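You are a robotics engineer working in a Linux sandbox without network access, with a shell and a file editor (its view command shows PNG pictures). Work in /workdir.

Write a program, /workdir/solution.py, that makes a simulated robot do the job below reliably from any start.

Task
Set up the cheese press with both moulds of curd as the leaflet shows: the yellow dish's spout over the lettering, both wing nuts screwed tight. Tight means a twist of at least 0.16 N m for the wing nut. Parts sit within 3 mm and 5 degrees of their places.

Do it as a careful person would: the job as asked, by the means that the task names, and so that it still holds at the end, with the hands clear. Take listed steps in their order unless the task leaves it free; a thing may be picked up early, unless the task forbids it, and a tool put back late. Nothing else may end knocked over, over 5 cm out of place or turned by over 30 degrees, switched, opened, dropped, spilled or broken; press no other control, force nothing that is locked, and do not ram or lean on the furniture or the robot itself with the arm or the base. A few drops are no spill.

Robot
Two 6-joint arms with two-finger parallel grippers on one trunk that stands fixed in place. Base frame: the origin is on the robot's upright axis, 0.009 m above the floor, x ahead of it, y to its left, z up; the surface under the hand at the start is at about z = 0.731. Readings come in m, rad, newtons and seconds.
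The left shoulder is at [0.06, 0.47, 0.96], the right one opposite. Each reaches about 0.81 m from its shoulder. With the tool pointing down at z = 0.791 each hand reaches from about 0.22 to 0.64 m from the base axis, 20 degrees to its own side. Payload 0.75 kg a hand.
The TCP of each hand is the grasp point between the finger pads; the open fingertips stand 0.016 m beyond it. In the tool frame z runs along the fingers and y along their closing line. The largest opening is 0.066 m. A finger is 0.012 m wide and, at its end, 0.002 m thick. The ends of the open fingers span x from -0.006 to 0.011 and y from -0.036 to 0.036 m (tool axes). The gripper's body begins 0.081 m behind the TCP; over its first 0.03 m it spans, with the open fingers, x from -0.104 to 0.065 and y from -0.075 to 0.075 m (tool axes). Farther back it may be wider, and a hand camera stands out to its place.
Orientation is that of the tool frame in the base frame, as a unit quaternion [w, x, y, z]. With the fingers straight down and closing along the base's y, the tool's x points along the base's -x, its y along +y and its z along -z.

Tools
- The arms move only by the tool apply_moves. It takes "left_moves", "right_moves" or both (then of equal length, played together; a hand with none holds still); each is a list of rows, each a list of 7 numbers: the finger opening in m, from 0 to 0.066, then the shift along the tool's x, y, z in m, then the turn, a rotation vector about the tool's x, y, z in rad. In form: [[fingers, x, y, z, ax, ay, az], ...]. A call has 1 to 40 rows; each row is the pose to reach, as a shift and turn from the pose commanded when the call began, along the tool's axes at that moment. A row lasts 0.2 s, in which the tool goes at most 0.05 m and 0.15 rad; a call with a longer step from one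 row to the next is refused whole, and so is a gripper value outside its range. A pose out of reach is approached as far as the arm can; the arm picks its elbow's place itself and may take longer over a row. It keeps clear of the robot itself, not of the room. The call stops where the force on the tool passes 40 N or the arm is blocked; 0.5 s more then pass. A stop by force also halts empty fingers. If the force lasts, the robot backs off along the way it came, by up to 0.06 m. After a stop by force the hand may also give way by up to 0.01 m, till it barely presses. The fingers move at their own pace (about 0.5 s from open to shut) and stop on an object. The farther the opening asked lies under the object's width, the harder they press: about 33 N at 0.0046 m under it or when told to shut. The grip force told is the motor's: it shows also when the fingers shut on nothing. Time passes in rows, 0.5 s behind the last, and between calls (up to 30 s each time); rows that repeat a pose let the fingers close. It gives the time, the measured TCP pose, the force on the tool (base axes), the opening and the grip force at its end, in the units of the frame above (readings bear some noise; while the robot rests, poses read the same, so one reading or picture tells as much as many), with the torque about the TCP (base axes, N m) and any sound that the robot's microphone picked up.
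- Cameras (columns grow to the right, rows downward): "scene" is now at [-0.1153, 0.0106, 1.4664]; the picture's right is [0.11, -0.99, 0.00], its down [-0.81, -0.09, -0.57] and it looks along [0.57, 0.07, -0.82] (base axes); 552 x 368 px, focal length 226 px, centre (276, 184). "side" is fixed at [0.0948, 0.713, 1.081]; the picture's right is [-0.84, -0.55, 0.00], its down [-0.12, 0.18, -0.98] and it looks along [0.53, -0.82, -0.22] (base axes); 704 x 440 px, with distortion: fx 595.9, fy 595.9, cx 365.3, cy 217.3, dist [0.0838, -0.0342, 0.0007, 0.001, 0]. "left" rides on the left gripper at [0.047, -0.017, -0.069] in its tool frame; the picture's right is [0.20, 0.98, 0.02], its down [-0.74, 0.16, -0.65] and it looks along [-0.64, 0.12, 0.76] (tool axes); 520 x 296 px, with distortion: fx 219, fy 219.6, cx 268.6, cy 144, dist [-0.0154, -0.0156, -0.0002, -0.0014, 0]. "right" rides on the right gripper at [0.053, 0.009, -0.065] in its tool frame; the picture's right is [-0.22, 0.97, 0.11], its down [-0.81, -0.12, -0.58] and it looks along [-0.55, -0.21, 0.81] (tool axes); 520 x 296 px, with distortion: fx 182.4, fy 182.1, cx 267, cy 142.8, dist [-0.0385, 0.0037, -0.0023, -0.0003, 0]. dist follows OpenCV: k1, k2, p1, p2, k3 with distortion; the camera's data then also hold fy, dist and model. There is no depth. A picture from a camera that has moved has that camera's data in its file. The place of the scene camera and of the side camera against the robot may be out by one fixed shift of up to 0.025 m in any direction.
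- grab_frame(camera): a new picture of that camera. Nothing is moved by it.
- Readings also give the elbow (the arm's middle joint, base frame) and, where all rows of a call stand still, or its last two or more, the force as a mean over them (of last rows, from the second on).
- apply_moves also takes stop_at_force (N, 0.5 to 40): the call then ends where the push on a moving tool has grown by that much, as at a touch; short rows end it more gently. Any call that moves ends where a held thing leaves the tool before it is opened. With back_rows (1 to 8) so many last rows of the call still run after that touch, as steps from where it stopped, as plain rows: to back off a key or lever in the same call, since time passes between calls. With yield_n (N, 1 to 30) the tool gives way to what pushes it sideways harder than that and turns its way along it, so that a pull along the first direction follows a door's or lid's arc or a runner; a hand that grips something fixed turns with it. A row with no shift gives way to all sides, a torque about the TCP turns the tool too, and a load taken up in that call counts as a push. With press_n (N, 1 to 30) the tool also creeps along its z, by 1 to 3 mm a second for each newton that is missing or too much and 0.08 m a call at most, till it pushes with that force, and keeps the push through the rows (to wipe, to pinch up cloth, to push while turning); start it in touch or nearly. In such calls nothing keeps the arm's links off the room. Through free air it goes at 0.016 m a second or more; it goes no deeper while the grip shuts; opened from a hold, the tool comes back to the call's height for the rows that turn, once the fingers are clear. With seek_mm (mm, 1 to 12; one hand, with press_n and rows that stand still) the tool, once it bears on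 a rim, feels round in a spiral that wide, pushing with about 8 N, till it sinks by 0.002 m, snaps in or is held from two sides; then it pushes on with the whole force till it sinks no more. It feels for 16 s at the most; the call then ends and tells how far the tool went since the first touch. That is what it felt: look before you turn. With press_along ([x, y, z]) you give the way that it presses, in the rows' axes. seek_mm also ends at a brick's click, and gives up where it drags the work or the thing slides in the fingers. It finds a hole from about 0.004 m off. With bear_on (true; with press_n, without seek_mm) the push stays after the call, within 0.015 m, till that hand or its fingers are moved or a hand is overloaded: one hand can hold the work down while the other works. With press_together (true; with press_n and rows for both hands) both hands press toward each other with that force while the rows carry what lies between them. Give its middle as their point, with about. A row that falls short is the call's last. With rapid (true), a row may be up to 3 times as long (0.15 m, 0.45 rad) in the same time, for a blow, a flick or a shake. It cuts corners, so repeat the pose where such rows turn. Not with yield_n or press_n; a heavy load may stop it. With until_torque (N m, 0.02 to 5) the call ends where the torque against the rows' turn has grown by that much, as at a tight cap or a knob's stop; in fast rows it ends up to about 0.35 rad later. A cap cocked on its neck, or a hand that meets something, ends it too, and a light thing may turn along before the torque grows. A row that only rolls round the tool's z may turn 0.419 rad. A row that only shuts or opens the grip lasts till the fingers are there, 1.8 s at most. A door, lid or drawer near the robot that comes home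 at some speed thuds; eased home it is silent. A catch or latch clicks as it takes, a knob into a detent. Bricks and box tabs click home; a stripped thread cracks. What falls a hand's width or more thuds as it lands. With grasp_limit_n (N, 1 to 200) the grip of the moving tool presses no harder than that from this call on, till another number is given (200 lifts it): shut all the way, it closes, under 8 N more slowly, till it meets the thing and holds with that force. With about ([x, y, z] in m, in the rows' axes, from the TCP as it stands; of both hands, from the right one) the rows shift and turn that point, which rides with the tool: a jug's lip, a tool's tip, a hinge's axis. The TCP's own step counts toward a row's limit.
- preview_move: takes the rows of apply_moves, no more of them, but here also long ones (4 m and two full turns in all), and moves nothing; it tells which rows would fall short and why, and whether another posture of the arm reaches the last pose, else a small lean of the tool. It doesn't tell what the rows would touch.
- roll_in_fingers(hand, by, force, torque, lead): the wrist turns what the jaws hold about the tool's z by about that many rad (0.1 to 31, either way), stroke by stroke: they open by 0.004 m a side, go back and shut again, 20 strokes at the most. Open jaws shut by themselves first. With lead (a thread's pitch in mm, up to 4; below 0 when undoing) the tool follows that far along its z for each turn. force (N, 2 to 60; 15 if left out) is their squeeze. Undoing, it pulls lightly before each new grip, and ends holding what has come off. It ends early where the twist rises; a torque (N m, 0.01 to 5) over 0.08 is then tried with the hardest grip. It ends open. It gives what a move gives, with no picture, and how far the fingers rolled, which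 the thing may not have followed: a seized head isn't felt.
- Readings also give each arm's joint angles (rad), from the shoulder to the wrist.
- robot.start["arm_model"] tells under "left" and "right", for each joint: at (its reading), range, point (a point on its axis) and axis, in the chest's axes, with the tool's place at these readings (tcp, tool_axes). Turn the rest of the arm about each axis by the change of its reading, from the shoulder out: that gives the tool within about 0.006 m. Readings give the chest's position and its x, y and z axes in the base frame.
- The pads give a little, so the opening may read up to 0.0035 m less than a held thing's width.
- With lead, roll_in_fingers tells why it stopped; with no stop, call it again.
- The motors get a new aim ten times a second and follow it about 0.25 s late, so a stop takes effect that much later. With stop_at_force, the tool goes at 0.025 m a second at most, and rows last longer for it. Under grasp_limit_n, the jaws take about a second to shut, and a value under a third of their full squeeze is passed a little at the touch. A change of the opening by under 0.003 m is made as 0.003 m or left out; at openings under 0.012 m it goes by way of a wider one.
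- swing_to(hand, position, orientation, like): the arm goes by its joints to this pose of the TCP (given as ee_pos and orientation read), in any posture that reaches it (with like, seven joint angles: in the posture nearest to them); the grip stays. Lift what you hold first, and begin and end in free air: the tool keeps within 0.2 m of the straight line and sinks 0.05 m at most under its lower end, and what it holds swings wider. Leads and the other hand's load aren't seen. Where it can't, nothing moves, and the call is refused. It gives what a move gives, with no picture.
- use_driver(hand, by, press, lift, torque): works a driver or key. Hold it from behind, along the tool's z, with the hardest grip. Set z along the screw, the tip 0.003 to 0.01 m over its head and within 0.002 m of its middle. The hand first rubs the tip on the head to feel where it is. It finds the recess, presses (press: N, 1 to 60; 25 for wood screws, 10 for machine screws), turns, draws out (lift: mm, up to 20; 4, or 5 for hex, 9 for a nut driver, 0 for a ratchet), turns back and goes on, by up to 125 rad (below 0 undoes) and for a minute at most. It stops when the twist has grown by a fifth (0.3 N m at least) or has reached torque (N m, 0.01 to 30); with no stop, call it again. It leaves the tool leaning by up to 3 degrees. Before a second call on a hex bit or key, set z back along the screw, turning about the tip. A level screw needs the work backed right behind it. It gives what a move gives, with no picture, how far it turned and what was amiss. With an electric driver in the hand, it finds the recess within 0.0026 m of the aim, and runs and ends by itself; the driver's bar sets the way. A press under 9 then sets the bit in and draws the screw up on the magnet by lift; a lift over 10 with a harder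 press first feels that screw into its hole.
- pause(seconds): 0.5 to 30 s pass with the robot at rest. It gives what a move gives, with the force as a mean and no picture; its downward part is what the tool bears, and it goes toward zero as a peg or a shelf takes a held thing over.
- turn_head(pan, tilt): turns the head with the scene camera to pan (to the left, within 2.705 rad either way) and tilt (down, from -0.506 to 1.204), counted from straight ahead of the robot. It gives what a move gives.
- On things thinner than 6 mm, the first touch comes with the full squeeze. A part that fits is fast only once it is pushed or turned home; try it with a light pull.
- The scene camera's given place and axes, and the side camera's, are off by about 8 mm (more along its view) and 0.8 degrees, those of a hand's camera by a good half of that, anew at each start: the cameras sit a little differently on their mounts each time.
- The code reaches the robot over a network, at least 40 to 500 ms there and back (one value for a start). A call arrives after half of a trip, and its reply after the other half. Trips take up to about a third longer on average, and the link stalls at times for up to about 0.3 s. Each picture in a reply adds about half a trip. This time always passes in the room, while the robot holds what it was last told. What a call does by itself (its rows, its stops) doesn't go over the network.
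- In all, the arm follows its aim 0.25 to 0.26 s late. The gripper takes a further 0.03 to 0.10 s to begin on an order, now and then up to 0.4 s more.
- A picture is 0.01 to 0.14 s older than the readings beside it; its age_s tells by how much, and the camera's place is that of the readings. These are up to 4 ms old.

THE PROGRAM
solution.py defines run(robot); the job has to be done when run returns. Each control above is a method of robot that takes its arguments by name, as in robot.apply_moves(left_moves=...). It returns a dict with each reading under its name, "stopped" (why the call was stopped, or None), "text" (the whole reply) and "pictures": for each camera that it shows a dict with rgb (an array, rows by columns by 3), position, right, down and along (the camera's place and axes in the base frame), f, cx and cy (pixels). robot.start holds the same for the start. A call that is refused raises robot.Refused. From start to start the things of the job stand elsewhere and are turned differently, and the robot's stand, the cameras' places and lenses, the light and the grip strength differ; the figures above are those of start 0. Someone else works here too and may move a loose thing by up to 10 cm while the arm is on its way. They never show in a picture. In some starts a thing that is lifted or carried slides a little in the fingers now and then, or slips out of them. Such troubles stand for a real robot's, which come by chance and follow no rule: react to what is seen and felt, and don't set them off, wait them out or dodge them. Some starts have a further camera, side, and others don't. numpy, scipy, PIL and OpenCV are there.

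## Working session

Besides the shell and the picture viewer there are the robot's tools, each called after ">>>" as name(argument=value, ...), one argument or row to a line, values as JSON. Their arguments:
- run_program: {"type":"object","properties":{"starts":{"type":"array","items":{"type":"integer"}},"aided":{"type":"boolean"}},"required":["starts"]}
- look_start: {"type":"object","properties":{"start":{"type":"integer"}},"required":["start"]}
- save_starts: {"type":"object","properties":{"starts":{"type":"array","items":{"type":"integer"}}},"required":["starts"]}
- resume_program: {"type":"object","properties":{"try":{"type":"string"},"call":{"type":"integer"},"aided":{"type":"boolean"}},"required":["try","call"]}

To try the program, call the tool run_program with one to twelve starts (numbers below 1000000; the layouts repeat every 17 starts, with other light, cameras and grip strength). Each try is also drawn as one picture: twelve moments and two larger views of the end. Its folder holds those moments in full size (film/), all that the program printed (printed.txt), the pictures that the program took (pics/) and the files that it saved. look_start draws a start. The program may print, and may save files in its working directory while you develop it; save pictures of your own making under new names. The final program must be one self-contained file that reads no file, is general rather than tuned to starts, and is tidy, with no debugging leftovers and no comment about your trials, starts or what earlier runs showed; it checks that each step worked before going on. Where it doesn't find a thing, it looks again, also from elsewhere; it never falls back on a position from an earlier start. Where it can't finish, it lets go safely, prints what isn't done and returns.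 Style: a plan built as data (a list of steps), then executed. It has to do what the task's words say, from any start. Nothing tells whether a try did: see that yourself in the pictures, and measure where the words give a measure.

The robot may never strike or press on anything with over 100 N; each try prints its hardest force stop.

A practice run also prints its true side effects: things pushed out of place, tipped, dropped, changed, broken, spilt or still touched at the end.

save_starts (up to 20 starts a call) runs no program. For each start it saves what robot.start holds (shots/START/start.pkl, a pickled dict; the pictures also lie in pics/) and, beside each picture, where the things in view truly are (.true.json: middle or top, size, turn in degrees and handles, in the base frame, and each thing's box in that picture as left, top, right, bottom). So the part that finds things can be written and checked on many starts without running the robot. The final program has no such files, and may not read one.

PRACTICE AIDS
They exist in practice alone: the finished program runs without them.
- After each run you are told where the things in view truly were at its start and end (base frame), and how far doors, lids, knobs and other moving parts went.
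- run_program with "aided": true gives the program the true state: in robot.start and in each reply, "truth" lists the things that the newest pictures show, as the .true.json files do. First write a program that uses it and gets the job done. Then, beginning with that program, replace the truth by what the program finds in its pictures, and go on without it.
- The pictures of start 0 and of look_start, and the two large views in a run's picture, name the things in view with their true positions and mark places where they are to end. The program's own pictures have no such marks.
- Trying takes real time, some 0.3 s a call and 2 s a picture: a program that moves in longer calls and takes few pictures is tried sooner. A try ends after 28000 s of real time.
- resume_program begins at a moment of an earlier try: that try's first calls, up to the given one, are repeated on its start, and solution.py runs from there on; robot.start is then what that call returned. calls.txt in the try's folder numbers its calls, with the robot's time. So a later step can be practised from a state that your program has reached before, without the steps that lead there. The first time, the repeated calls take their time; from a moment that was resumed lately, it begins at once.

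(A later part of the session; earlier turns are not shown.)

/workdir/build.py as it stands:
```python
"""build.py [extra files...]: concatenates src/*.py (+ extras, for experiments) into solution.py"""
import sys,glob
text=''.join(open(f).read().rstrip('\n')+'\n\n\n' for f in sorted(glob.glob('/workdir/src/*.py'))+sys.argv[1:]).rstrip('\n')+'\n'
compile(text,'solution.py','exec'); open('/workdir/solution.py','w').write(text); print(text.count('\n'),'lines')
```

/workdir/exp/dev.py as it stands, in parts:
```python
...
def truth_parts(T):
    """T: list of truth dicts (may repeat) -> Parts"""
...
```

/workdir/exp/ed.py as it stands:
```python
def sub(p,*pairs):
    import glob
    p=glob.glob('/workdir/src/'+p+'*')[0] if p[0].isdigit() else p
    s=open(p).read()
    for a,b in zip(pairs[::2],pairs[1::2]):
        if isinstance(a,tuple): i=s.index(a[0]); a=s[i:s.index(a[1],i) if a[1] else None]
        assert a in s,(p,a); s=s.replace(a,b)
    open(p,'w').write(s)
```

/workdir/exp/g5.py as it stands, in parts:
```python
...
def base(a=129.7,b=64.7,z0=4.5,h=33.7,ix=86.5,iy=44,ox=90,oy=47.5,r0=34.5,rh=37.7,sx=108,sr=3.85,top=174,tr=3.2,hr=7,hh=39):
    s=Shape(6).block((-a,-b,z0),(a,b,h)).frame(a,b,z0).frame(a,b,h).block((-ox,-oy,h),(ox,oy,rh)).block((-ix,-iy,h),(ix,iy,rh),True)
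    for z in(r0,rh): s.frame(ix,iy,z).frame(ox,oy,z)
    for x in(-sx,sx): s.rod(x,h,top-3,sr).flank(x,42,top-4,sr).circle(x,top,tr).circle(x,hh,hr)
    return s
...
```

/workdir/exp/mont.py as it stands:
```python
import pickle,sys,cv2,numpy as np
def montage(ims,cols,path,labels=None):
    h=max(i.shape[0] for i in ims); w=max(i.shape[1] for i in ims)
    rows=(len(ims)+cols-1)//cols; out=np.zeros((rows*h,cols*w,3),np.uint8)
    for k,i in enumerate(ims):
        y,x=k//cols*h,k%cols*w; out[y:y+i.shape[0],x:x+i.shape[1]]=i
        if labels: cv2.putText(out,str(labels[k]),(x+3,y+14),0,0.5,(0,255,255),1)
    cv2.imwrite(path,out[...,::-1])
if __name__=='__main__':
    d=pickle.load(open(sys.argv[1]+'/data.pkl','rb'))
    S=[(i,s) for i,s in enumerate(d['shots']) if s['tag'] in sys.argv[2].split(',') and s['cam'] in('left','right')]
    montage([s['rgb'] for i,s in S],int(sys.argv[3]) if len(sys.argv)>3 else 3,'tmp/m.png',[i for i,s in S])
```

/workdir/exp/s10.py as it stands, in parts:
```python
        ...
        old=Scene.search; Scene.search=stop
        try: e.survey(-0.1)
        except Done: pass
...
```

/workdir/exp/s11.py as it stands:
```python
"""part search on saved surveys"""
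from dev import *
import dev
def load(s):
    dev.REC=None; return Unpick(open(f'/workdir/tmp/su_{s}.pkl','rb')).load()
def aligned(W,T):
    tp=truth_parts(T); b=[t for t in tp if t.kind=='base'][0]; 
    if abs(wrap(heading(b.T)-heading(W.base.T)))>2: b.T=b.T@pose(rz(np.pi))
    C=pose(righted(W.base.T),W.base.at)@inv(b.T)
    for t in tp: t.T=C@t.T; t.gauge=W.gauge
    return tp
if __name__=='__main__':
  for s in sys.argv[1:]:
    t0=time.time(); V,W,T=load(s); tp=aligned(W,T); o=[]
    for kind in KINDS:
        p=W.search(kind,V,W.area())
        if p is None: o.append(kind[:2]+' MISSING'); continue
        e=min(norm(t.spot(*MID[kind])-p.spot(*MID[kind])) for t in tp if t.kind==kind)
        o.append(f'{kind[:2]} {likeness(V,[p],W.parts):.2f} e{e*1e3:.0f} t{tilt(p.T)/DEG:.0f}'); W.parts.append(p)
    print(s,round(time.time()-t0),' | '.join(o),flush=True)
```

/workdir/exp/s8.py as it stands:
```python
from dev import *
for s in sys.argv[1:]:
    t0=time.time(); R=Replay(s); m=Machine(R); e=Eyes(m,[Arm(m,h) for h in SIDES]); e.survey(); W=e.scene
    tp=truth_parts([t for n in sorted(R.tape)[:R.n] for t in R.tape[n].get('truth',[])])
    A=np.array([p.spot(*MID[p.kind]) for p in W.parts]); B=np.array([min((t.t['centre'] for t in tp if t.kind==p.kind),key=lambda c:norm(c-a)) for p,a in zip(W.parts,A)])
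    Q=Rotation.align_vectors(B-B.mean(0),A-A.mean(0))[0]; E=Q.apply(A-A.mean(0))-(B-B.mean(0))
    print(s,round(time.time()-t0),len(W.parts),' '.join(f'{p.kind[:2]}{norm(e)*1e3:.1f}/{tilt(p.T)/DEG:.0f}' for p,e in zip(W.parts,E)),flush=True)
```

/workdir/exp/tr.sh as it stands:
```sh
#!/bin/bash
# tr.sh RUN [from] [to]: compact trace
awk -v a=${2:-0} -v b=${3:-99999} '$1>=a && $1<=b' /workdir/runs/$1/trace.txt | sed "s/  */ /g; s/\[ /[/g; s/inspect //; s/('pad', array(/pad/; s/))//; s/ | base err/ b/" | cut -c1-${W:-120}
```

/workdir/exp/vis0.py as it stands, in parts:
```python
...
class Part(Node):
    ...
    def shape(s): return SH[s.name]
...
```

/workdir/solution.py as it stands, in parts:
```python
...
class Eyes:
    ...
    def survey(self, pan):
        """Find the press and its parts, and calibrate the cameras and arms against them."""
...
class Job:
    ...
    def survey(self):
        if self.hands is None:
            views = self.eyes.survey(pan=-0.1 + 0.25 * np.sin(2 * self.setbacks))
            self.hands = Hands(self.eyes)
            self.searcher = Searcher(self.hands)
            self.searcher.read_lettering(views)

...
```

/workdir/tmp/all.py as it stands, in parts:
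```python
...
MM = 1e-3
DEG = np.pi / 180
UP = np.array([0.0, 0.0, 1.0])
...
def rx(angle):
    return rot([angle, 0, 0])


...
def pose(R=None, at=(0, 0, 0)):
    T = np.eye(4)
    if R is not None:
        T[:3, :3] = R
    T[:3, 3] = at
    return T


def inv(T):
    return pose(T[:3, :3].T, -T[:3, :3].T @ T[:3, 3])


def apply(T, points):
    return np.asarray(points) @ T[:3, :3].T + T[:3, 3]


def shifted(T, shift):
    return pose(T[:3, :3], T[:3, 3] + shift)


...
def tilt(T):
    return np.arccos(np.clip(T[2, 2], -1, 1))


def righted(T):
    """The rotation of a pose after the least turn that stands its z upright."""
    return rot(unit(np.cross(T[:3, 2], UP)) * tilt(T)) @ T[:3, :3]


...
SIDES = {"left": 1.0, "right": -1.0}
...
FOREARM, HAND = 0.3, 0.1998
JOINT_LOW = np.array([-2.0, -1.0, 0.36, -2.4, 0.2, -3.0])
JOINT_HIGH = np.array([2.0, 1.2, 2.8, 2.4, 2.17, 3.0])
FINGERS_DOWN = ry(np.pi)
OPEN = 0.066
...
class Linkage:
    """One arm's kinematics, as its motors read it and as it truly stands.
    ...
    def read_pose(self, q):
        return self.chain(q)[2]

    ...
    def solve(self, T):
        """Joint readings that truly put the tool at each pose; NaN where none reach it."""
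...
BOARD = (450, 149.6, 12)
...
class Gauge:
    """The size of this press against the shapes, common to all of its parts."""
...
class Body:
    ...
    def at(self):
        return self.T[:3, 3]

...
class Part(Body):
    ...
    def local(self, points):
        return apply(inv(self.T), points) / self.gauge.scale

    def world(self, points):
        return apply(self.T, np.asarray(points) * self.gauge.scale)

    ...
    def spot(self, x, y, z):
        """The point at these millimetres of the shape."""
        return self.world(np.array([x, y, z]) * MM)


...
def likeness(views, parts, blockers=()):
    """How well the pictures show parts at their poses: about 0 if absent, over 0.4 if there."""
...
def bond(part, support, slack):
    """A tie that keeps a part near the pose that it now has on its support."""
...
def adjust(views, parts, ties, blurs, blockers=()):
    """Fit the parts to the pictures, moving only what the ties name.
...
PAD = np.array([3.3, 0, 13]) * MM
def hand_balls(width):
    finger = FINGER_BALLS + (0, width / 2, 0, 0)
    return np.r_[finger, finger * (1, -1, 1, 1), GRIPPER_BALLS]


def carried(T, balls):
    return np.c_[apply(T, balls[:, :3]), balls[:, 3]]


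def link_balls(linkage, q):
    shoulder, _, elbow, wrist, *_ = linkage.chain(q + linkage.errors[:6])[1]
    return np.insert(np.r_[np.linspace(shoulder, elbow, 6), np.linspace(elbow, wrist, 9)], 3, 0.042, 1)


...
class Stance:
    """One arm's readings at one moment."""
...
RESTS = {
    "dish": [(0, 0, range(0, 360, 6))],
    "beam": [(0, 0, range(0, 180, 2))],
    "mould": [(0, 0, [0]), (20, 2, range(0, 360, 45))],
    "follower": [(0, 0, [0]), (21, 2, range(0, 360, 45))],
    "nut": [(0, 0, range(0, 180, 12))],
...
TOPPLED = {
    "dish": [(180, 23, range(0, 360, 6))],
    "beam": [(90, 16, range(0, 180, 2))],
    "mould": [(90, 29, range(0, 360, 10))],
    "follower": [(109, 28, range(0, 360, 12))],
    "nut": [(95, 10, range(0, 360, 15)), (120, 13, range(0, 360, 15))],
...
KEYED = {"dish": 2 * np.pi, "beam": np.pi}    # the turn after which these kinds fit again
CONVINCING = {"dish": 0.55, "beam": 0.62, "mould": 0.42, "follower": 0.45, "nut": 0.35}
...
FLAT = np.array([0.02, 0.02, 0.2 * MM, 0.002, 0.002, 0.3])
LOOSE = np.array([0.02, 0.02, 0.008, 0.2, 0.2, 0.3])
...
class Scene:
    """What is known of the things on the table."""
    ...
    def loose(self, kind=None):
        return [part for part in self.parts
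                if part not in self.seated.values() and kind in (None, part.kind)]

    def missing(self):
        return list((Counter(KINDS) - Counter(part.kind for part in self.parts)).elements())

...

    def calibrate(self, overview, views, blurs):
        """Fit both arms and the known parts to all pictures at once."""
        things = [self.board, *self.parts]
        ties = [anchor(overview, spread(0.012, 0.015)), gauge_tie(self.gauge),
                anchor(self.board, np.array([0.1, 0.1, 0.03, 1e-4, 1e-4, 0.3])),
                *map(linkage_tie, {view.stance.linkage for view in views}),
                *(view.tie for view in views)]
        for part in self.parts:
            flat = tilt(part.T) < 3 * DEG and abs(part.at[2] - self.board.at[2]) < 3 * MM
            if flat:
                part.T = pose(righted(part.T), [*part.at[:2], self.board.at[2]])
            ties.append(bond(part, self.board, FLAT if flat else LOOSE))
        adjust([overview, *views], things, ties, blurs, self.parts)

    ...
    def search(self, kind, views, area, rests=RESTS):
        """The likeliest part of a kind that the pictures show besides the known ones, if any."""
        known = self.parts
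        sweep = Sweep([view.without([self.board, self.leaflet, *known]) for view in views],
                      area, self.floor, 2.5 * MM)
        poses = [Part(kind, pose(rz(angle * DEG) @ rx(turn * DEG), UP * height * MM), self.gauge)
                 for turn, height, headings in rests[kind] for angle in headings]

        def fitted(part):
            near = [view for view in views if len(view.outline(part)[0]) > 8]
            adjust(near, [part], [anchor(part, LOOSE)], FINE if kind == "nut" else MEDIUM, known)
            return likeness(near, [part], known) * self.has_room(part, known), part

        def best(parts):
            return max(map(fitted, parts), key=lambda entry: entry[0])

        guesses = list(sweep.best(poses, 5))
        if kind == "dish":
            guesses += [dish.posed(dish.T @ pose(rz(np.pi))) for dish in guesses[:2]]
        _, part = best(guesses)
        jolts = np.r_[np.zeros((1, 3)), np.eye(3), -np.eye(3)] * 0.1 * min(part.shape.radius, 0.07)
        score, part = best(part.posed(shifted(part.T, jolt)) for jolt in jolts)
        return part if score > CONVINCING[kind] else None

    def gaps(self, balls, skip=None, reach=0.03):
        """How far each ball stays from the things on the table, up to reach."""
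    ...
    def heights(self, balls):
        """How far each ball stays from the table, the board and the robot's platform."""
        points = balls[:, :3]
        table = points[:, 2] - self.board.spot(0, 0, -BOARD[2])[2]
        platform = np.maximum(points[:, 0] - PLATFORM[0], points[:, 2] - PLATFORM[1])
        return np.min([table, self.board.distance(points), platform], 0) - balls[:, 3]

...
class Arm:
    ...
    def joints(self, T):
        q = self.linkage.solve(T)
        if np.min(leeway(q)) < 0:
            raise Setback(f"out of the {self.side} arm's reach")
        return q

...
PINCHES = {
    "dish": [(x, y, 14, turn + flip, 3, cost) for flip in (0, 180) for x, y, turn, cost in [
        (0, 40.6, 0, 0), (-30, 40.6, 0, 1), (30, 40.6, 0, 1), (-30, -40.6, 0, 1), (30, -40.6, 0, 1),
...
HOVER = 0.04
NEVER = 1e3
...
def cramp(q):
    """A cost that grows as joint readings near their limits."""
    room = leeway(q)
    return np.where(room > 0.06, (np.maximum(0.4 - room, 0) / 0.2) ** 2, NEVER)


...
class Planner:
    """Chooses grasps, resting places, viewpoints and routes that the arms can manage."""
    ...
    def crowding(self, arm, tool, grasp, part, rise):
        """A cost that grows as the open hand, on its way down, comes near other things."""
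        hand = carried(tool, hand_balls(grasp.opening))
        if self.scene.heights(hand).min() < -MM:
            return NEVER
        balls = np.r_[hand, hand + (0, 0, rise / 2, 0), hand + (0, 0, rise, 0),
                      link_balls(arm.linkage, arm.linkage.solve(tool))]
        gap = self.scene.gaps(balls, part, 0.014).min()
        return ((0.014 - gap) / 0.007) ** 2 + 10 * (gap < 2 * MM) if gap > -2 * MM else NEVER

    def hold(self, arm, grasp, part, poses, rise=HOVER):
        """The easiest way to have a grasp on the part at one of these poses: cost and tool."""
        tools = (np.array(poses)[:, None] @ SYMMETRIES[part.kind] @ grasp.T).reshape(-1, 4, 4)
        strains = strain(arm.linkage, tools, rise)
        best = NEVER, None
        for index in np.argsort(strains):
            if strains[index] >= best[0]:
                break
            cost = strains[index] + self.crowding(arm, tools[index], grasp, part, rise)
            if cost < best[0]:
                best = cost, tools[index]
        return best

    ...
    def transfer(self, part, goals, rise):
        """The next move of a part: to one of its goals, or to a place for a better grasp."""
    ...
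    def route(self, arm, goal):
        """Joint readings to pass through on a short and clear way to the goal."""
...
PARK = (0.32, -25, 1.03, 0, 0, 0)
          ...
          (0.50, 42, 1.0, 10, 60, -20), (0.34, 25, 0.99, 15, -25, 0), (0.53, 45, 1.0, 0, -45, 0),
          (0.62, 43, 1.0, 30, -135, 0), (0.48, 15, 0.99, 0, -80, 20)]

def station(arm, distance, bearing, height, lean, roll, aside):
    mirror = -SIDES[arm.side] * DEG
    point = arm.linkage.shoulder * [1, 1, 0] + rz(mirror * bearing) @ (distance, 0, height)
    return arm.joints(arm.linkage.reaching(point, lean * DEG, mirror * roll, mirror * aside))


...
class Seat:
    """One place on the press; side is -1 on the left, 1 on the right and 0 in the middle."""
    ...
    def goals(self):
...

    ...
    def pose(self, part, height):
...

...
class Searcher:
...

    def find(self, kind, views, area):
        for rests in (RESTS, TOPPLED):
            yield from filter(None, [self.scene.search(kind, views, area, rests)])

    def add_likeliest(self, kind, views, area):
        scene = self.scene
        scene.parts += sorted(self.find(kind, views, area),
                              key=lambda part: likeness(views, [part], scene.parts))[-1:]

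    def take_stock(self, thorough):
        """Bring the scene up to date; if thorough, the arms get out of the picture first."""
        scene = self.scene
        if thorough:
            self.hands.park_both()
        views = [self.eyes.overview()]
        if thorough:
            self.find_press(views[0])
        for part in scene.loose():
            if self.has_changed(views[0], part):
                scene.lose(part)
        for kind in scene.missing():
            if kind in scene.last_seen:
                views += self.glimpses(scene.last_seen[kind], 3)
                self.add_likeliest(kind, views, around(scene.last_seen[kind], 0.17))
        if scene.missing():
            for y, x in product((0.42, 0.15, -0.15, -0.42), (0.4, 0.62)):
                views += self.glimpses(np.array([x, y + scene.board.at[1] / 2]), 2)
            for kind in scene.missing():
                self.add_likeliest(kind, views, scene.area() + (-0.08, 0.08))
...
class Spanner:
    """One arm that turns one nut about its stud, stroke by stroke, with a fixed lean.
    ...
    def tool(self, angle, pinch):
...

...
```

```bash
cd /workdir/exp && python - <<'EOF'
from ed import sub
sub('00','[-2.0, -1.0, 0.36, -2.4, 0.2, -3.0]','[-2.0, -1.0, 0.33, -2.4, 0.18, -3.0]','[2.0, 1.2, 2.8, 2.4, 2.17, 3.0]','[2.0, 1.25, 2.8, 2.4, 2.17, 3.0]')
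sub('45','''    return np.where(room > 0.06, (np.maximum(0.4 - room, 0) / 0.2) ** 2, NEVER)
''','''    cost = (np.maximum(0.4 - room, 0) / 0.2) ** 2 + (np.maximum(0.12 - room, 0) / 0.03) ** 2
    return np.where(room > 0.03, cost, NEVER)
''',('''        hand = carried(tool, hand_balls(grasp.opening))
        if self.scene.heights''','''    def hold('''),'''        hand = carried(tool, hand_balls(grasp.opening))
        balls = np.r_[hand, hand + (0, 0, rise / 2, 0), hand + (0, 0, rise, 0),
                      link_balls(arm.linkage, arm.linkage.solve(tool))]
        gap = self.scene.gaps(balls, part, 0.014).min()
        graze = max(2 * MM - gap, -MM - self.scene.heights(hand).min())
        return ((0.014 - gap) / 0.007) ** 2 + 10 * (graze > 0) if graze < 4 * MM else NEVER

''',('''    "dish": [(x, y, 14''','''    "mould": [(0'''),'''    "dish": [(x, y, z, turn + flip, 3, cost) for flip in (0, 180) for x, y, z, turn, cost in [
        (0, 40.6, 14, 0, 0), (-83, 0, 16, 90, 2.5), (83, 0, 16, 90, 2.5),
        *product((-30, 30), (-40.6, 40.6), [15], [0], [1])]],
''')
sub('30','''    "dish": [(180, 23, range(0, 360, 6))],
''','''    "dish": [(-8, 6, range(0, 360, 6)), (8, 6, range(0, 360, 6))],
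''',('''        for part in self.parts:
            flat =''','''        adjust([overview, *views], things, ties, blurs'''),'''        ties += [bond(part, self.board, FLAT if self.lay_flat(part) else LOOSE)
                 for part in self.parts]
''','''    def calibrate(self''','''    def lay_flat(self, part):
        """Level a part that is seen to stand on the board or the table; tell whether it does."""
        foot = part.world(part.shape.foot)[:, 2]
        for floor in (self.board.at[2], self.board.spot(0, 0, -BOARD[2])[2]):
            if np.abs(foot - floor).max() < 3.5 * MM or part is self.base:
                part.T = pose(righted(part.T), [*part.at[:2], floor])
                return True
        return False

    def calibrate(self''','''        return part if score > CONVINCING''','''        self.lay_flat(part)
        return part if score > CONVINCING''')
sub('50','(0.48, 15, 0.99, 0, -80, 20)]','(0.48, -3, 1.0, 0, -155, 0), (0.48, 15, 0.99, 0, -80, 20)]')
sub('62',('''    def find(self''','''    def take_stock'''),'''    def add_likeliest(self, kind, views, area):
        """Search for a part, upright or toppled; in doubt it is upright."""
        scene = self.scene
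        found = filter(None, [scene.search(kind, views, area, rests) for rests in (RESTS, TOPPLED)])
        scene.parts += sorted(
            found, key=lambda part: likeness(views, [part], scene.parts) - 0.03 * tilt(part.T))[-1:]

''','''        if scene.missing():
''','''        if scene.missing() and (thorough or not self.lookouts):
''')
EOF
cat worlds.py p5.py
```

```text
from dev import *
import dev
class FakeArm(Arm):
    def __init__(s,h,L=None): s.side=h; s.linkage=L or Linkage(h); s.opening=OPEN; s.q0=station(s,*PARK)
    def stance(s): return Stance(s.linkage,s.q0,s.linkage.read_pose(s.q0),s.opening)
def surveyed(s):
    if s in(3,6,7,8,11,12,13,14):
        e=restore(f'014_start{s}',56); return e.scene,[FakeArm(a.side,a.linkage) for a in e.arms]
    W,L=pickle.load(open(f'/workdir/tmp/w{s}.pkl','rb')); return W,[FakeArm(h,L[h]) for h in SIDES]
def seat(W,kind,side):
    x,z={'dish':(0,DECK),'mould':(RING_X,DECK+3),'follower':(RING_X,DECK+51),'beam':(0,132.4),'nut':(STUD_X,STUD_TOP-7)}[kind]
    return [pose(W.base.T[:3,:3]@rz(a*DEG),W.base.spot(side*x,0,z)) for a in (range(0,180,15) if kind=='nut' else [0])]
from worlds import *
def go(P,a,q):
    try: r=P.route(a,q); o=''
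    except Setback: o='!'
    a.q0=q; return o
for s in map(int,sys.argv[1:]) if sys.argv[1:] else range(17):
    W,A=surveyed(s); P=Planner(W,A); out=''; t0=time.time()
    for kind in('dish','mould','follower','beam','nut'):
        for side,p in zip((-1,1),sorted([p for p in W.parts if p.kind==kind],key=lambda p:-p.at[1])):
            G=seat(W,kind,side); out+=f'|{kind[:1]}'; rise=.06 if kind=='beam' else .04
            for leg in range(4):
                try: t=P.transfer(p,G,rise)
                except Setback as e: out+=' NONE'; break
                a=t.arm; a.opening=t.grasp.opening; out+=f' {a.side[0]}{180-tilt(t.tool)/DEG:.0f}:{t.cost:.0f}'+(f'x{abs(apply(t.grasp.T,PAD)[0])*1e3:.0f}c{abs(np.arcsin(t.tool[2,1]))/DEG:.0f}' if kind=='beam' else '')
                out+=go(P,a,a.joints(shifted(t.tool,HOVER*UP))); a.load=p; a.hold=inv(t.grasp.T)
                c,T=P.hold(a,t.grasp,p,*((G,rise) if t.stopover is None else ([t.stopover],)))
                out+=go(P,a,a.joints(shifted(T,HOVER*UP))); p.T=T@a.hold; a.load=None
                if t.stopover is None:
                    o=P.other(a)
                    try: q=P.viewpoint(o,p.at+.02*UP,[(a.T@a.linkage.mount)[:3,3]],.17); out+=go(P,o,q)+f'v{norm((o.T@o.linkage.mount)[:3,3]-p.at)*100:.0f}'; out+=go(P,o,station(o,*PARK))
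                    except Setback: out+='noview'
                out+=go(P,a,station(a,*PARK))
                if t.stopover is None: break
            p.T=G[0]
    print(s,round(time.time()-t0),out,flush=True)
```

```bash
cd /workdir/exp && ls ../shots | tr '\n' ' '; ls ../shots/17 ../shots/17/pics; cat > p7.py <<'EOF'
"""offline planning over the layouts, from the true places"""
from dev import *
import json
class FakeArm(Arm):
    def __init__(s,h,L): s.side=h; s.linkage=L; s.opening=OPEN; s.q0=station(s,*PARK)
    def stance(s): return Stance(s.linkage,s.q0,s.linkage.read_pose(s.q0),s.opening)
def world(s,rng):
    T=[]
    for f in glob.glob(f'/workdir/shots/{s}/pics/*.true.json'):
        j=json.load(open(f)); T+=j if isinstance(j,list) else j['things']
    tp=truth_parts(T); b=[t for t in tp if t.kind=='board'][0]; base=[t for t in tp if t.kind=='base'][0]
    W=Scene(b,base); W.parts+=[t for t in tp if t.kind not in('board','base')]
    W.leaflet=Part('leaflet',b.T@pose(rx(60*DEG),(0,.24,.12)),Gauge(1)); A=[]
    for h,m in zip(SIDES,MOUNTS):
        L=Linkage(h); L.errors[:6]=rng.uniform(-1,1,6)*[.03,.006,.012,.1,.05,.07]; L.mount=m; A.append(FakeArm(h,L))
    return W,A
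import s11; V=s11.load('018_start0')[0]; MOUNTS=[V[1].stance.linkage.mount,V[9].stance.linkage.mount]
def go(P,a,q):
    try: r=P.route(a,q); o=''
    except Setback: o='!'
    a.q0=q; return o
def plan(W,A):
    P=Planner(W,A); out=''
    for kind in('dish','mould','follower','beam','nut'):
        for side in ((0,) if kind in KEYED else (-1,1)):
            seat=Seat(W,kind,side); G=seat.goals(); out+=f'|{kind[:1]}'
            if not W.loose(kind): out+='?'; p=Part(kind,G[0],W.gauge); W.parts.append(p); W.seated[kind,side]=p; continue
            p=max(W.loose(kind),key=lambda p:side*W.base.local(p.at)[0])
            for leg in range(4):
                try: t=P.transfer(p,G,seat.rise)
                except Setback as e: out+=' NONE'; break
                a=t.arm; a.opening=t.grasp.opening; out+=f' {a.side[0]}{180-tilt(t.tool)/DEG:.0f}:{t.cost:.0f}'+(f'x{abs(apply(t.grasp.T,PAD)[0])*1e3:.0f}' if kind in KEYED else '')+(f'c{abs(np.arcsin(t.tool[2,1]))/DEG:.0f}' if kind=='beam' else '')
                out+=go(P,a,a.joints(shifted(t.tool,HOVER*UP))); a.load=p; a.hold=inv(t.grasp.T); a.opening=t.grasp.width
                rise=seat.rise if t.stopover is None else HOVER
                c,T=P.hold(a,t.grasp,p,G if t.stopover is None else [t.stopover],rise)
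                out+=go(P,a,a.joints(shifted(T,rise*UP))); p.T=T@a.hold; a.load=None; a.opening=t.grasp.opening
                out+=go(P,a,station(a,*PARK))
                if t.stopover is None: break
            p.T=G[0]; W.seated[kind,side]=p; P.tried.clear()
    class H: arms=A; scene=W; eyes=None
    for side in (-1,1):
        try: S=Spanner(H,W.seated['nut',side]); out+=f'|T {S.arm.side[0]}{S.lean/DEG:.0f}/{S.stroke/DEG:.0f}'
        except Setback: out+='|T NONE'
    return out
if __name__=='__main__':
  for s in map(int,sys.argv[1:]):
    t0=time.time(); out=plan(*world(s,np.random.default_rng(s))); print(s%17,round(time.time()-t0),out,flush=True)
EOF
(python p7.py $(seq 17 25) > /tmp/a.txt 2>&1 & python p7.py $(seq 26 33) > /tmp/b.txt 2>&1; wait); cat /tmp/a.txt /tmp/b.txt
```

```text
0 1 10 11 12 13 14 15 16 17 18 19 2 20 21 22 23 24 25 26 27 28 29 3 30 31 32 33 34 35 36 4 5 6 7 8 9 ../shots/17:
pics
start.pkl

../shots/17/pics:
000_left.json
000_left.png
000_left.true.json
000_right.json
000_right.png
000_right.true.json
000_scene.json
000_scene.png
000_scene.true.json
000_side.json
000_side.png
000_side.true.json
0 12 |d l8:8x0 r8:2x29|m l22:6 r15:0|m r0:0|f l38:8 r15:1|f r0:0|b r22:13x0c21|n r30:2|n r8:0|T r-50/90|T r-5/180
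1 11 |d l45:11x82|m r15:0|m r0:0|f l30:2|f r0:0|b r15:2x0c0|n r38:3|n r15:1|T l-35/90|T r0/180
2 12 |d l8:7x0 r8:2x0|m l53:11 r0:0|m r0:0|f r8:1|f r0:0|b r31:5x0c10|n r8:0|n r0:0|T r-15/90|T r0/180
3 11 |d l8:4x28|m l8:0|m r15:2|f l8:1|f r15:1|b l38:11x19c0|n r30:15 l0:0|n r15:1|T l0/180|T r-20/90
4 11 |d l8:6x0 r8:1x0|m r8:0|m r0:0|f l52:5|f l38:8 r0:0|b r34:7x0c16|n r22:1|n r0:0|T r-35/90|T r0/180
5 11 |d l8:7x0 r8:2x28|m l38:5|m r0:0|f l38:3|f r0:0|b r40:15x38c16|n r30:3|n r0:0|T l-45/90|T r0/180
6 11 |d l0:8x0 r8:2x28|m r15:0|m r0:0|f l38:3|f r30:2|b r34:15x38c16|n r30:3|n r0:0|T l-45/90|T r0/180
7 9 |d l8:5x29|m l30:1|m r15:2|f l15:1|f r22:1|b r31:26x111c10|n r53:12|n r15:9|T l-20/90|T r-20/90
8 11 |d l0:7x0 r8:2x30|m r15:0|m r0:0|f l30:2|f l52:5|b r30:24x116c0|n r0:7 l22:1|n r0:0|T l-40/90|T r0/180
9 9 |d l38:6x29|m l38:3|m l38:4|f r15:1|f r8:0|b r26:31x113c21|n r30:10|n r8:0|T l-30/90|T r0/180
10 10 |d l8:3x29|m r30:2|m r38:2|f l8:0|f l22:1|b l38:6x0c0|n r52:12|n r15:1|T l0/180|T r-25/90
11 12 |d l8:6x0 r8:0x0|m l68:8|m r0:0|f l52:6|f r0:0|b r25:4x0c10|n r22:1|n r0:0|T r-30/90|T r0/180
12 9 |d l30:7x30|m l38:2|m l38:3|f r15:1|f r0:0|b r26:14x20c21|n r30:11|n r0:0|T l-25/90|T r0/180
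13 12 |d r23:3x0|m r8:0|m r0:0|f l45:5|f l38:8 r0:0|b r22:17x79c0|n r30:9|n r0:0|T r-45/90|T r0/180
14 11 |d r45:12x82|m l0:5 r0:0|m r0:0|f l45:5|f r15:1|b r27:6x0c16|n r15:1|n r0:0|T r-25/90|T r0/180
15 7 |d l8:5x30|m l22:1|m r22:2|f l30:2|f r15:1|b r27:6x0c16|n r45:5|n r15:1|T l-15/90|T r-15/90
16 12 |d l38:11x29|m r15:0|m r0:0|f l30:2|f l45:4|b r30:4x0c0|n r23:8 l22:1|n r0:0|T l-35/90|T r0/180
```

```bash
cd /workdir && python build.py exp/harness.py exp/full.py
```

```text
2236 lines
```

>>> run_program(
  starts=[18,19,23,26],
  aided=true,
)

```text
start 18: the program ran to its end; ended at 592 s after 372 calls; force stops 0; side effects: none; picture: runs/028_start18/film.png
truly, at the start (base frame, m): whey dish middle [0.443, 0.151, 0.757], turned 159.0 degrees; filled curd mould middle [0.4, -0.263, 0.78], turned 143.0 degrees; wooden follower middle [0.354, -0.031, 0.765], turned -84.0 degrees; filled curd mould middle [0.451, -0.475, 0.78], turned -6.0 degrees; wooden follower middle [0.687, 0.246, 0.765], turned -74.0 degrees; press beam middle [0.599, -0.167, 0.755], turned 76.0 degrees; wing nut middle [0.528, -0.309, 0.757], turned 167.0 degrees; wing nut middle [0.653, -0.374, 0.757], turned -33.0 degrees; cheese press base middle [0.481, -0.084, 0.831], turned -90.0 degrees; press parts board middle [0.52, -0.084, 0.743], turned -90.0 degrees; oak tile frame middle [0.336, -0.084, 0.653], turned -90.0 degrees; leaflet middle [0.791, -0.098, 0.866], turned -87.0 degrees
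truly, at the end (base frame, m): whey dish middle [0.443, 0.151, 0.757], turned 159.0 degrees; filled curd mould middle [0.4, -0.263, 0.78], turned 143.0 degrees; wooden follower middle [0.354, -0.031, 0.765], turned -84.0 degrees; filled curd mould middle [0.451, -0.475, 0.78], turned -6.0 degrees; wooden follower middle [0.687, 0.246, 0.765], turned -74.0 degrees; press beam middle [0.599, -0.167, 0.755], turned 76.0 degrees; wing nut middle [0.528, -0.309, 0.757], turned 167.0 degrees; wing nut middle [0.653, -0.374, 0.757], turned -33.0 degrees
Could not find the press and its parts: zero-size array to reduction operation maximum which has no identity.
Could not find the press and its parts: zero-size array to reduction operation maximum which has no identity.
Could not find the press and its parts: zero-size array to reduction operation maximum which has no identity.
Could not find the press and its parts: zero-size array to reduction operation maximum which has no identity.
Could not find the press and its parts: zero-size array to reduction operation maximum which has no identity.
Could not find the press and its parts: zero-size array to reduction operation maximum which has no identity.
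undone ['find the press and its parts']

start 19: the program ran to its end; ended at 486 s after 372 calls; force stops 0; side effects: none; picture: runs/028_start19/film.png
truly, at the start (base frame, m): whey dish middle [0.521, 0.155, 0.758], turned -55.0 degrees; filled curd mould middle [0.69, 0.063, 0.78], turned 107.0 degrees; wooden follower middle [0.41, -0.018, 0.77], turned -100.0 degrees; filled curd mould middle [0.333, -0.543, 0.776], turned -87.0 degrees; wooden follower middle [0.399, -0.435, 0.77], turned -21.0 degrees; press beam middle [0.658, -0.172, 0.756], turned -98.0 degrees; wing nut middle [0.499, -0.43, 0.758], turned 151.0 degrees; wing nut middle [0.578, -0.618, 0.758], turned -38.0 degrees; cheese press base middle [0.493, -0.21, 0.829], turned -97.0 degrees; press parts board middle [0.531, -0.214, 0.745], turned -97.0 degrees; tile parts board middle [0.386, -0.198, 0.644], turned -97.0 degrees
truly, at the end (base frame, m): whey dish middle [0.521, 0.155, 0.758], turned -55.0 degrees; filled curd mould middle [0.69, 0.063, 0.78], turned 107.0 degrees; wooden follower middle [0.41, -0.018, 0.77], turned -100.0 degrees; filled curd mould middle [0.333, -0.543, 0.776], turned -87.0 degrees; wooden follower middle [0.399, -0.435, 0.77], turned -21.0 degrees; press beam middle [0.658, -0.172, 0.756], turned -98.0 degrees; wing nut middle [0.499, -0.43, 0.758], turned 151.0 degrees; wing nut middle [0.578, -0.618, 0.758], turned -38.0 degrees
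Could not find the press and its parts: zero-size array to reduction operation maximum which has no identity.
Could not find the press and its parts: zero-size array to reduction operation maximum which has no identity.
Could not find the press and its parts: zero-size array to reduction operation maximum which has no identity.
Could not find the press and its parts: zero-size array to reduction operation maximum which has no identity.
Could not find the press and its parts: zero-size array to reduction operation maximum which has no identity.
Could not find the press and its parts: zero-size array to reduction operation maximum which has no identity.
undone ['find the press and its parts']

start 23: the program ran to its end; ended at 475 s after 372 calls; force stops 0; side effects: none; picture: runs/028_start23/film.png
truly, at the start (base frame, m): whey dish middle [0.446, 0.293, 0.763], turned -67.0 degrees; filled curd mould middle [0.467, -0.259, 0.785], turned 34.0 degrees; wooden follower middle [0.437, 0.079, 0.775], turned -167.0 degrees; filled curd mould middle [0.482, -0.488, 0.785], turned 145.0 degrees; wooden follower middle [0.649, 0.253, 0.775], turned -148.0 degrees; press beam middle [0.658, -0.099, 0.761], turned 87.0 degrees; wing nut middle [0.61, -0.302, 0.763], turned 16.0 degrees; wing nut middle [0.544, -0.374, 0.763], turned -34.0 degrees; cheese press base middle [0.512, -0.085, 0.834], turned -90.0 degrees; press parts board middle [0.55, -0.085, 0.75], turned -90.0 degrees
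truly, at the end (base frame, m): whey dish middle [0.446, 0.293, 0.763], turned -67.0 degrees; filled curd mould middle [0.467, -0.259, 0.785], turned 34.0 degrees; wooden follower middle [0.437, 0.079, 0.775], turned -167.0 degrees; filled curd mould middle [0.482, -0.488, 0.785], turned 145.0 degrees; wooden follower middle [0.649, 0.253, 0.775], turned -148.0 degrees; press beam middle [0.658, -0.099, 0.761], turned 87.0 degrees; wing nut middle [0.61, -0.302, 0.763], turned 16.0 degrees; wing nut middle [0.544, -0.374, 0.763], turned -34.0 degrees
Could not find the press and its parts: zero-size array to reduction operation maximum which has no identity.
Could not find the press and its parts: zero-size array to reduction operation maximum which has no identity.
Could not find the press and its parts: zero-size array to reduction operation maximum which has no identity.
Could not find the press and its parts: zero-size array to reduction operation maximum which has no identity.
Could not find the press and its parts: zero-size array to reduction operation maximum which has no identity.
Could not find the press and its parts: zero-size array to reduction operation maximum which has no identity.
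undone ['find the press and its parts']

start 26: the program ran to its end; ended at 531 s after 372 calls; force stops 0; side effects: none; picture: runs/028_start26/film.png
truly, at the start (base frame, m): whey dish middle [0.345, 0.186, 0.753], turned -127.0 degrees; filled curd mould middle [0.516, 0.172, 0.779], turned 75.0 degrees; wooden follower middle [0.416, -0.23, 0.769], turned 20.0 degrees; filled curd mould middle [0.651, 0.194, 0.779], turned 6.0 degrees; wooden follower middle [0.501, -0.429, 0.769], turned -30.0 degrees; press beam middle [0.66, -0.064, 0.754], turned 96.0 degrees; wing nut middle [0.639, -0.267, 0.756], turned -67.0 degrees; wing nut middle [0.629, -0.463, 0.756], turned 153.0 degrees; cheese press base middle [0.497, -0.062, 0.829], turned -86.0 degrees; press parts board middle [0.536, -0.059, 0.743], turned -86.0 degrees
truly, at the end (base frame, m): whey dish middle [0.345, 0.186, 0.753], turned -127.0 degrees; filled curd mould middle [0.516, 0.172, 0.779], turned 75.0 degrees; wooden follower middle [0.416, -0.23, 0.769], turned 20.0 degrees; filled curd mould middle [0.651, 0.194, 0.779], turned 6.0 degrees; wooden follower middle [0.501, -0.429, 0.769], turned -30.0 degrees; press beam middle [0.66, -0.064, 0.754], turned 96.0 degrees; wing nut middle [0.639, -0.267, 0.756], turned -67.0 degrees; wing nut middle [0.629, -0.463, 0.756], turned 153.0 degrees
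Could not find the press and its parts: zero-size array to reduction operation maximum which has no identity.
Could not find the press and its parts: zero-size array to reduction operation maximum which has no identity.
Could not find the press and its parts: zero-size array to reduction operation maximum which has no identity.
Could not find the press and its parts: zero-size array to reduction operation maximum which has no identity.
Could not find the press and its parts: zero-size array to reduction operation maximum which has no identity.
Could not find the press and its parts: zero-size array to reduction operation maximum which has no identity.
undone ['find the press and its parts']
```

```bash
cd /workdir/exp && python - <<'EOF'
from ed import sub
sub('30','if np.abs(foot - floor).max() < 3.5 * MM or part is self.base:','if part is self.base or np.abs(foot - floor).max() < 3.5 * MM:')
sub('s8.py','e.survey()','e.survey(-0.1)')
EOF
(python s8.py 028_start18 028_start19 & python s8.py 028_start23 028_start26; wait); cd ..; python build.py exp/harness.py exp/full.py; python -m pyflakes solution.py 2>&1 | head
```

```text
028_start23 54 9 ba0.5/0 di0.1/0 be0.5/0 mo0.5/0 mo0.6/0 fo0.7/0 fo0.3/0 nu0.3/0 nu0.4/0
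028_start18 55 9 ba0.4/0 di0.6/0 be0.3/0 mo0.8/0 mo0.4/0 fo0.9/19 fo0.4/20 nu0.3/0 nu0.5/0
028_start19 52 9 ba0.4/0 di0.4/0 be0.7/0 mo0.5/0 mo0.7/21 fo0.3/0 fo0.5/0 nu0.5/0 nu0.7/0
028_start26 57 9 ba0.7/0 di0.7/7 be0.4/0 mo0.5/0 mo0.6/0 fo0.5/0 fo0.7/0 nu0.4/0 nu0.5/0
2236 lines
python3.13: No module named pyflakes
```

>>> run_program(
  starts=[18,19,23,26],
  aided=true,
)

```text
start 18: the simulator could not run this start; take another

start 19: the simulator could not run this start; take another

start 23: the simulator could not run this start; take another

start 26: the simulator could not run this start; take another
```

```bash
cd /workdir; ls runs | tail -6; for d in runs/029*; do echo $d; ls $d | head -5; tail -3 $d/trace.txt; tail -2 $d/log.txt | cut -c1-200; done; free -m; df -h . /tmp | tail -2; ps aux --sort=-rss | head -5 | cut -c1-200
```

```text
028_start23
028_start26
029_start18
029_start19
029_start23
029_start26
runs/029_start18
log.txt
pics
printed.txt
solution.py
state126.pkl
401 == transfer nut right pad [0.  0.  6.6] lean 23 cant 0 cost 1.2 
404 locate nut 0.73 err [9.  6.3 1.4] tilt 0.1/0 w 31.4 
408 locate nut 0.77 err [8.9 6.1 2.2] tilt 0.1/0 w 31.4 
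407 apply_moves right {'right_moves': 2} 869.2 None [0.6528, -0.3626, 0.7905] [3.5, 0.8, 2.6] [0.1, -0.04, 0.03] 0.0314 0.0 []
409 apply_moves right {'right_moves': 4} 871.7 None [0.6527, -0.3624, 0.7689] [-6.3, -2.5, 3.3] [-0.04, 0.25, -0.14] 0.0314 0.0 []
runs/029_start19
log.txt
pics
printed.txt
solution.py
state107.pkl
455 locate nut 0.68 err [6.  1.  3.3] tilt 0.1/0 w 66.0 
455 inspect nut 0.68 [-105.1   -0.   165.3] 3.4 err [5.9 0.6 3.9] tilt 0.6/0 | base err [6.4 3.5 0.8]
455 gap 5.2 [0.501, -0.107, 0.911] rel 4
456 apply_moves right {'right_moves': 5} 951.7 None [0.5012, -0.1314, 0.9305] [15.1, 10.2, 0.6] [-0.21, 0.19, 0.02] 0.066 0.2 []
457 apply_moves right {'right_moves': 2} 952.8 None [0.5011, -0.1315, 0.9305] [3.4, 2.0, -0.4] [0.04, 0.14, 0.02] 0.0029 33.1 []
runs/029_start23
log.txt
pics
printed.txt
solution.py
state143.pkl
465 locate nut 0.69 err [3.7 5.7 2.3] tilt 1.4/0 w 17.3 ('pad', array([-0.8, -0.5,  5.2]))
468 locate nut 0.7 err [1.  5.4 4.9] tilt 4.7/2 w 17.3 ('pad', array([-1.9, -0.7,  4. ]))
473 inspect nut 0.59 [-108.4   -1.   180.8] -14.3 err [1.3 7.4 0. ] tilt 3.9/6 | base err [ 0.9  6.7 -0.9]
469 apply_moves right {'right_moves': 5} 997.2 None [0.5003, 0.0095, 0.929] [13.3, 12.4, -1.5] [-0.22, 0.13, 0.1] 0.0173 33.1 []
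471 apply_moves left {'left_moves': 24} 1003.7 None [0.5239, 0.1223, 0.9507] [-9.1, 4.0, 3.2] [-0.11, -0.07, -0.28] 0.066 0.0 []
runs/029_start26
log.txt
pics
printed.txt
solution.py
state125.pkl
435 locate nut 0.56 err [-3.4 -1.7  1.2] tilt 0.2/0 w 66.0 
435 inspect nut 0.56 [-107.4   -1.9  164.4] -89.6 err [-3.1 -1.7  0.9] tilt 1.2/0 | base err [-2.1 -1.  -0.3]
435 gap 4.3 [0.491, 0.043, 0.915] rel 90
436 apply_moves left {'left_moves': 5} 880.5 None [0.4686, 0.043, 0.9342] [10.8, -14.7, 0.0] [0.18, 0.2, 0.16] 0.066 0.0 []
437 apply_moves left {'left_moves': 2} 881.7 None [0.4688, 0.0433, 0.9343] [-2.7, 2.9, 0.7] [-0.1, -0.27, -0.06] 0.0031 32.9 []
               total        used        free      shared  buff/cache   available
Mem:            3984         334        3350          13         535        3649
Swap:              0           0           0
/dev/vda        252G  5.5G   76G   7% /
/dev/vda        252G  5.5G   76G   7% /
USER       PID %CPU %MEM    VSZ   RSS TTY      STAT START   TIME COMMAND
root         1  0.4  0.3  66484 14620 ?        S<Ll 15:26   1:34 /process_api --firecracker-init --addr 0.0.0.0:2024 --max-ws-buffer-size 32768 --block-local-connections --log-vsock-port 5002 --contro
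agent      449  0.0  0.1   6104  5176 ?        Ss   15:26   0:00 bash /dev/fd/3
agent     6522  0.0  0.1   7112  4240 ?        R    21:58   0:00 ps aux --sort=-rss
```

```bash
cd /workdir; W=130 exp/tr.sh 029_start18 62 220 | grep -v locate; W=130 exp/tr.sh 029_start23 62 191 | grep -v locate
```

```text
62 lettering 0.38
62 #### put the dish on the base, spout over the lettering clock 97.3 cpu 57 real 150
63 == transfer dish left pad [-81.9 0. 15.8] lean 45 cant 0 cost 11.4 
82 dish 0.83 [0.4 1.8 51.4] -0.8 err [6. 3.9 3.3] tilt 0.9/1 b [6.5 4. 1.5]
85 dish 0.83 [-1.6 0.4 42.1] 0.1 err [6.1 4.3 2.8] tilt 0.7/0 b [6.2 4. 1.2]
88 dish 0.83 [0.6 2.8 39.9] -0.4 err [6.3 4.4 3. ] tilt 3.4/4 b [6.7 4.9 1.6]
91 dish 0.83 [-0.7 1.6 43. ] -0.2 err [5.6 4.1 2.6] tilt 3.0/3 b [6.1 4.6 1.9]
95 dish 0.84 [-0.7 -0.6 42.8] 0.5 err [5.8 4.4 3.1] tilt 0.1/1 b [5.9 4.9 1.9]
98 dish 0.84 [0.7 0.3 37.7] 0.1 err [6.3 4.4 2.1] tilt 0.3/1 b [6.6 4. 1. ]
101 dish 0.83 [-1.5 -1.7 44.7] 0.2 err [5.7 4.1 2.5] tilt 0.9/1 b [5.7 4. 1.3]
105 dish 0.83 [1.5 -1.1 43.2] -0.3 err [5.4 4.7 2.7] tilt 0.6/1 b [5.8 4.1 2. ]
108 dish 0.84 [0.5 3. 39.9] -0.8 err [6. 4.9 2.6] tilt 3.4/4 b [6.2 4.3 2. ]
111 dish 0.82 [0.2 2.8 50.5] -0.4 err [5.3 4.1 3.5] tilt 2.8/4 b [5.5 4.2 1.4]
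114 dish 0.85 [-0.1 1. 41.5] -0.1 err [6.2 4.2 2.8] tilt 0.7/1 b [5.8 4.2 2.1]
117 dish 0.84 [0.8 7.4 40.1] 0.2 err [6.4 4.4 2.3] tilt 3.7/4 b [6.4 4.2 1.7]
118 SETBACK Setback('the dish does not go in') ['fit:1790', 'insert:1763']
126 #### put the dish on the base, spout over the lettering clock 261.0 cpu 64 real 332
128 == transfer dish left pad [-81.9 0. 15.8] lean 45 cant 0 cost 11.7 
146 dish 0.84 [-2.2 -0.6 47.9] -0.4 err [6.1 4.3 2.8] tilt 0.7/1 b [5.9 4.2 1.4]
150 dish 0.85 [0.3 -0.1 44.1] -0.0 err [6.3 3.8 2.6] tilt 0.2/1 b [5.9 4.2 1.2]
153 dish 0.83 [0.9 0.6 37.4] 0.2 err [7.2 3.6 2.3] tilt 0.5/1 b [7.1 4.5 1.4]
156 dish 0.83 [-0.5 -0.8 41.7] 0.6 err [6.2 3.8 2.6] tilt 0.6/1 b [6.3 4.5 1.3]
160 dish 0.84 [-0.2 -1.7 41.8] -0.3 err [6.9 3.8 2.7] tilt 0.4/0 b [6.9 4.7 1.4]
163 dish 0.84 [4.5 2.9 41.4] -0.0 err [6.7 4.7 2.6] tilt 3.5/4 b [6.9 4.9 1.6]
166 dish 0.84 [2.8 2.4 50.3] 0.4 err [5.9 3.9 3.2] tilt 3.0/3 b [6.6 4.7 1.3]
169 dish 0.84 [0.5 0.3 41.8] -0.1 err [6.2 4.2 2.6] tilt 0.7/1 b [6.4 4.7 1.5]
172 dish 0.84 [0.8 0.7 37.4] 0.3 err [7. 4.5 2.7] tilt 0.4/1 b [6.9 4.2 0.9]
175 dish 0.85 [1. 0.7 50.5] 0.6 err [5.8 3.8 2.2] tilt 0.2/1 b [6.6 3.9 1.4]
178 dish 0.84 [-1.2 -0.5 43.4] 0.2 err [5.5 4.3 3. ] tilt 0.4/0 b [6.4 4.2 1.3]
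181 dish 0.85 [0.3 7.5 40.4] -0.1 err [6.2 4.5 2.2] tilt 3.4/4 b [7.1 4.5 1.2]
182 SETBACK Setback('the dish does not go in') ['fit:1790', 'insert:1763']
190 #### put the dish on the base, spout over the lettering clock 392.0 cpu 73 real 504
192 == transfer dish left pad [-81.9 0. 15.8] lean 45 cant -0 cost 13.4 
209 dish 0.83 [-1.8 1.3 50.4] -0.9 err [6.6 4.2 2.5] tilt 0.5/1 b [6.7 4.2 1.6]
213 dish 0.84 [-0.1 -0.5 42.1] 0.0 err [6.1 4.3 2.9] tilt 0.5/0 b [6.9 4.2 1.3]
216 dish 0.84 [0.8 0.5 36.9] 0.2 err [6.1 4.5 2.7] tilt 0.1/0 b [7. 4.2 1.3]
220 dish 0.82 [1.2 0.7 35.7] -0.1 err [6.1 4. 1.3] tilt 0.1/0 b [6.9 4. 1.1]
220 #### stand the left mould in the dish clock 452.7 cpu 77 real 569
62 lettering 0.54
62 #### put the dish on the base, spout over the lettering clock 78.1 cpu 55 real 137
63 == transfer dish left pad [0. 38.1 13.2] lean 7 cant -0 cost 7.5 [340. -0. 739.7]
79 == transfer dish right pad [-28.2 -38.1 14.1] lean 7 cant 0 cost 2.4 
99 dish 0.75 [-2.1 0.3 53.7] -0.4 err [1.3 6.2 1.5] tilt 2.0/4 b [1.3 5.1 -1. ]
102 dish 0.75 [0.1 -1.1 42.7] 0.3 err [1.5 5.9 0.7] tilt 0.3/2 b [1.4 5. -0.9]
105 dish 0.77 [-1. 0.4 38.9] -0.4 err [0.5 6. 0.8] tilt 1.9/3 b [1.4 4.7 -0.9]
108 dish 0.77 [-0.6 -0.8 43.4] -0.2 err [1.2 6.2 0.1] tilt 0.6/1 b [1. 4.6 -1.1]
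111 dish 0.77 [2. 0.4 43.2] -0.0 err [0.3 5.8 1.3] tilt 0.6/1 b [0.6 4.6 -1. ]
114 dish 0.75 [-1.6 0.3 37.5] -0.2 err [1.2 6. 0.5] tilt 0.2/1 b [0.9 4.4 -1.4]
117 dish 0.78 [-0. -1.1 44.1] -0.4 err [1.2 6.1 1.1] tilt 1.1/1 b [0.9 4.8 -1.1]
121 dish 0.76 [-2.3 0.6 44. ] 0.1 err [1.5 5.4 0.7] tilt 0.7/2 b [1. 4.3 -1. ]
124 dish 0.78 [-1. 0.1 37.7] -0.4 err [1.1 6. 0.8] tilt 0.4/1 b [1.8 4. -1.3]
127 dish 0.76 [0.9 -0.9 50.6] -0.2 err [0.8 5.8 0.9] tilt 0.6/1 b [1.4 4.6 -1.3]
130 dish 0.78 [0. 0.3 43.1] 0.1 err [0.8 6.2 1.2] tilt 0.2/1 b [1.4 4.2 -0.8]
133 dish 0.78 [0.6 -0.1 39.9] -0.3 err [0.9 6.5 1.3] tilt 1.9/2 b [1.8 4.7 -0.7]
134 SETBACK Setback('the dish does not go in') ['fit:1790', 'insert:1763']
143 #### put the dish on the base, spout over the lettering clock 248.8 cpu 63 real 305
145 == transfer dish right pad [-28.2 -38.1 14.1] lean 15 cant 0 cost 2.5 
161 dish 0.76 [0.9 2.8 56.7] 0.2 err [1.9 6.1 -0.9] tilt 0.5/0 b [1.2 5.2 -1.7]
164 dish 0.77 [-0.3 0.7 43.9] 0.0 err [2.1 6.6 -0.3] tilt 0.1/0 b [1.4 5.4 -1.1]
167 dish 0.75 [-0.7 2.6 38. ] -0.5 err [0.9 6.3 -0.5] tilt 3.2/3 b [1.1 5.5 -1. ]
170 dish 0.78 [0. 0.2 39.9] 0.2 err [1.5 6.4 -0.2] tilt 0.9/1 b [1.4 5.4 -1. ]
173 dish 0.77 [0.5 0.3 45.1] -0.4 err [1.8 7.1 -0.5] tilt 0.3/0 b [1.4 5.6 -1.4]
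176 dish 0.77 [-1.9 0.1 40.6] -0.9 err [1.7 6.5 -0.1] tilt 0.1/0 b [1.5 5.5 -0.8]
179 dish 0.75 [1.5 -1.7 47.1] -1.3 err [1.6 7. -0.1] tilt 0.6/1 b [1. 6.1 -1. ]
184 dish 0.76 [-1.2 -1.3 43.2] 0.2 err [1.2 6.5 0.1] tilt 0.1/0 b [1.3 5.5 -1. ]
187 dish 0.74 [-0.3 1.1 35. ] 0.3 err [1.4 6.8 -0.3] tilt 0.2/0 b [1.2 6.5 -0.8]
191 dish 0.77 [-0.9 1.1 35.4] 0.0 err [1.2 6.6 -0.2] tilt 0.3/0 b [1.2 5.9 -1. ]
191 #### stand the left mould in the dish clock 320.6 cpu 67 real 392
```

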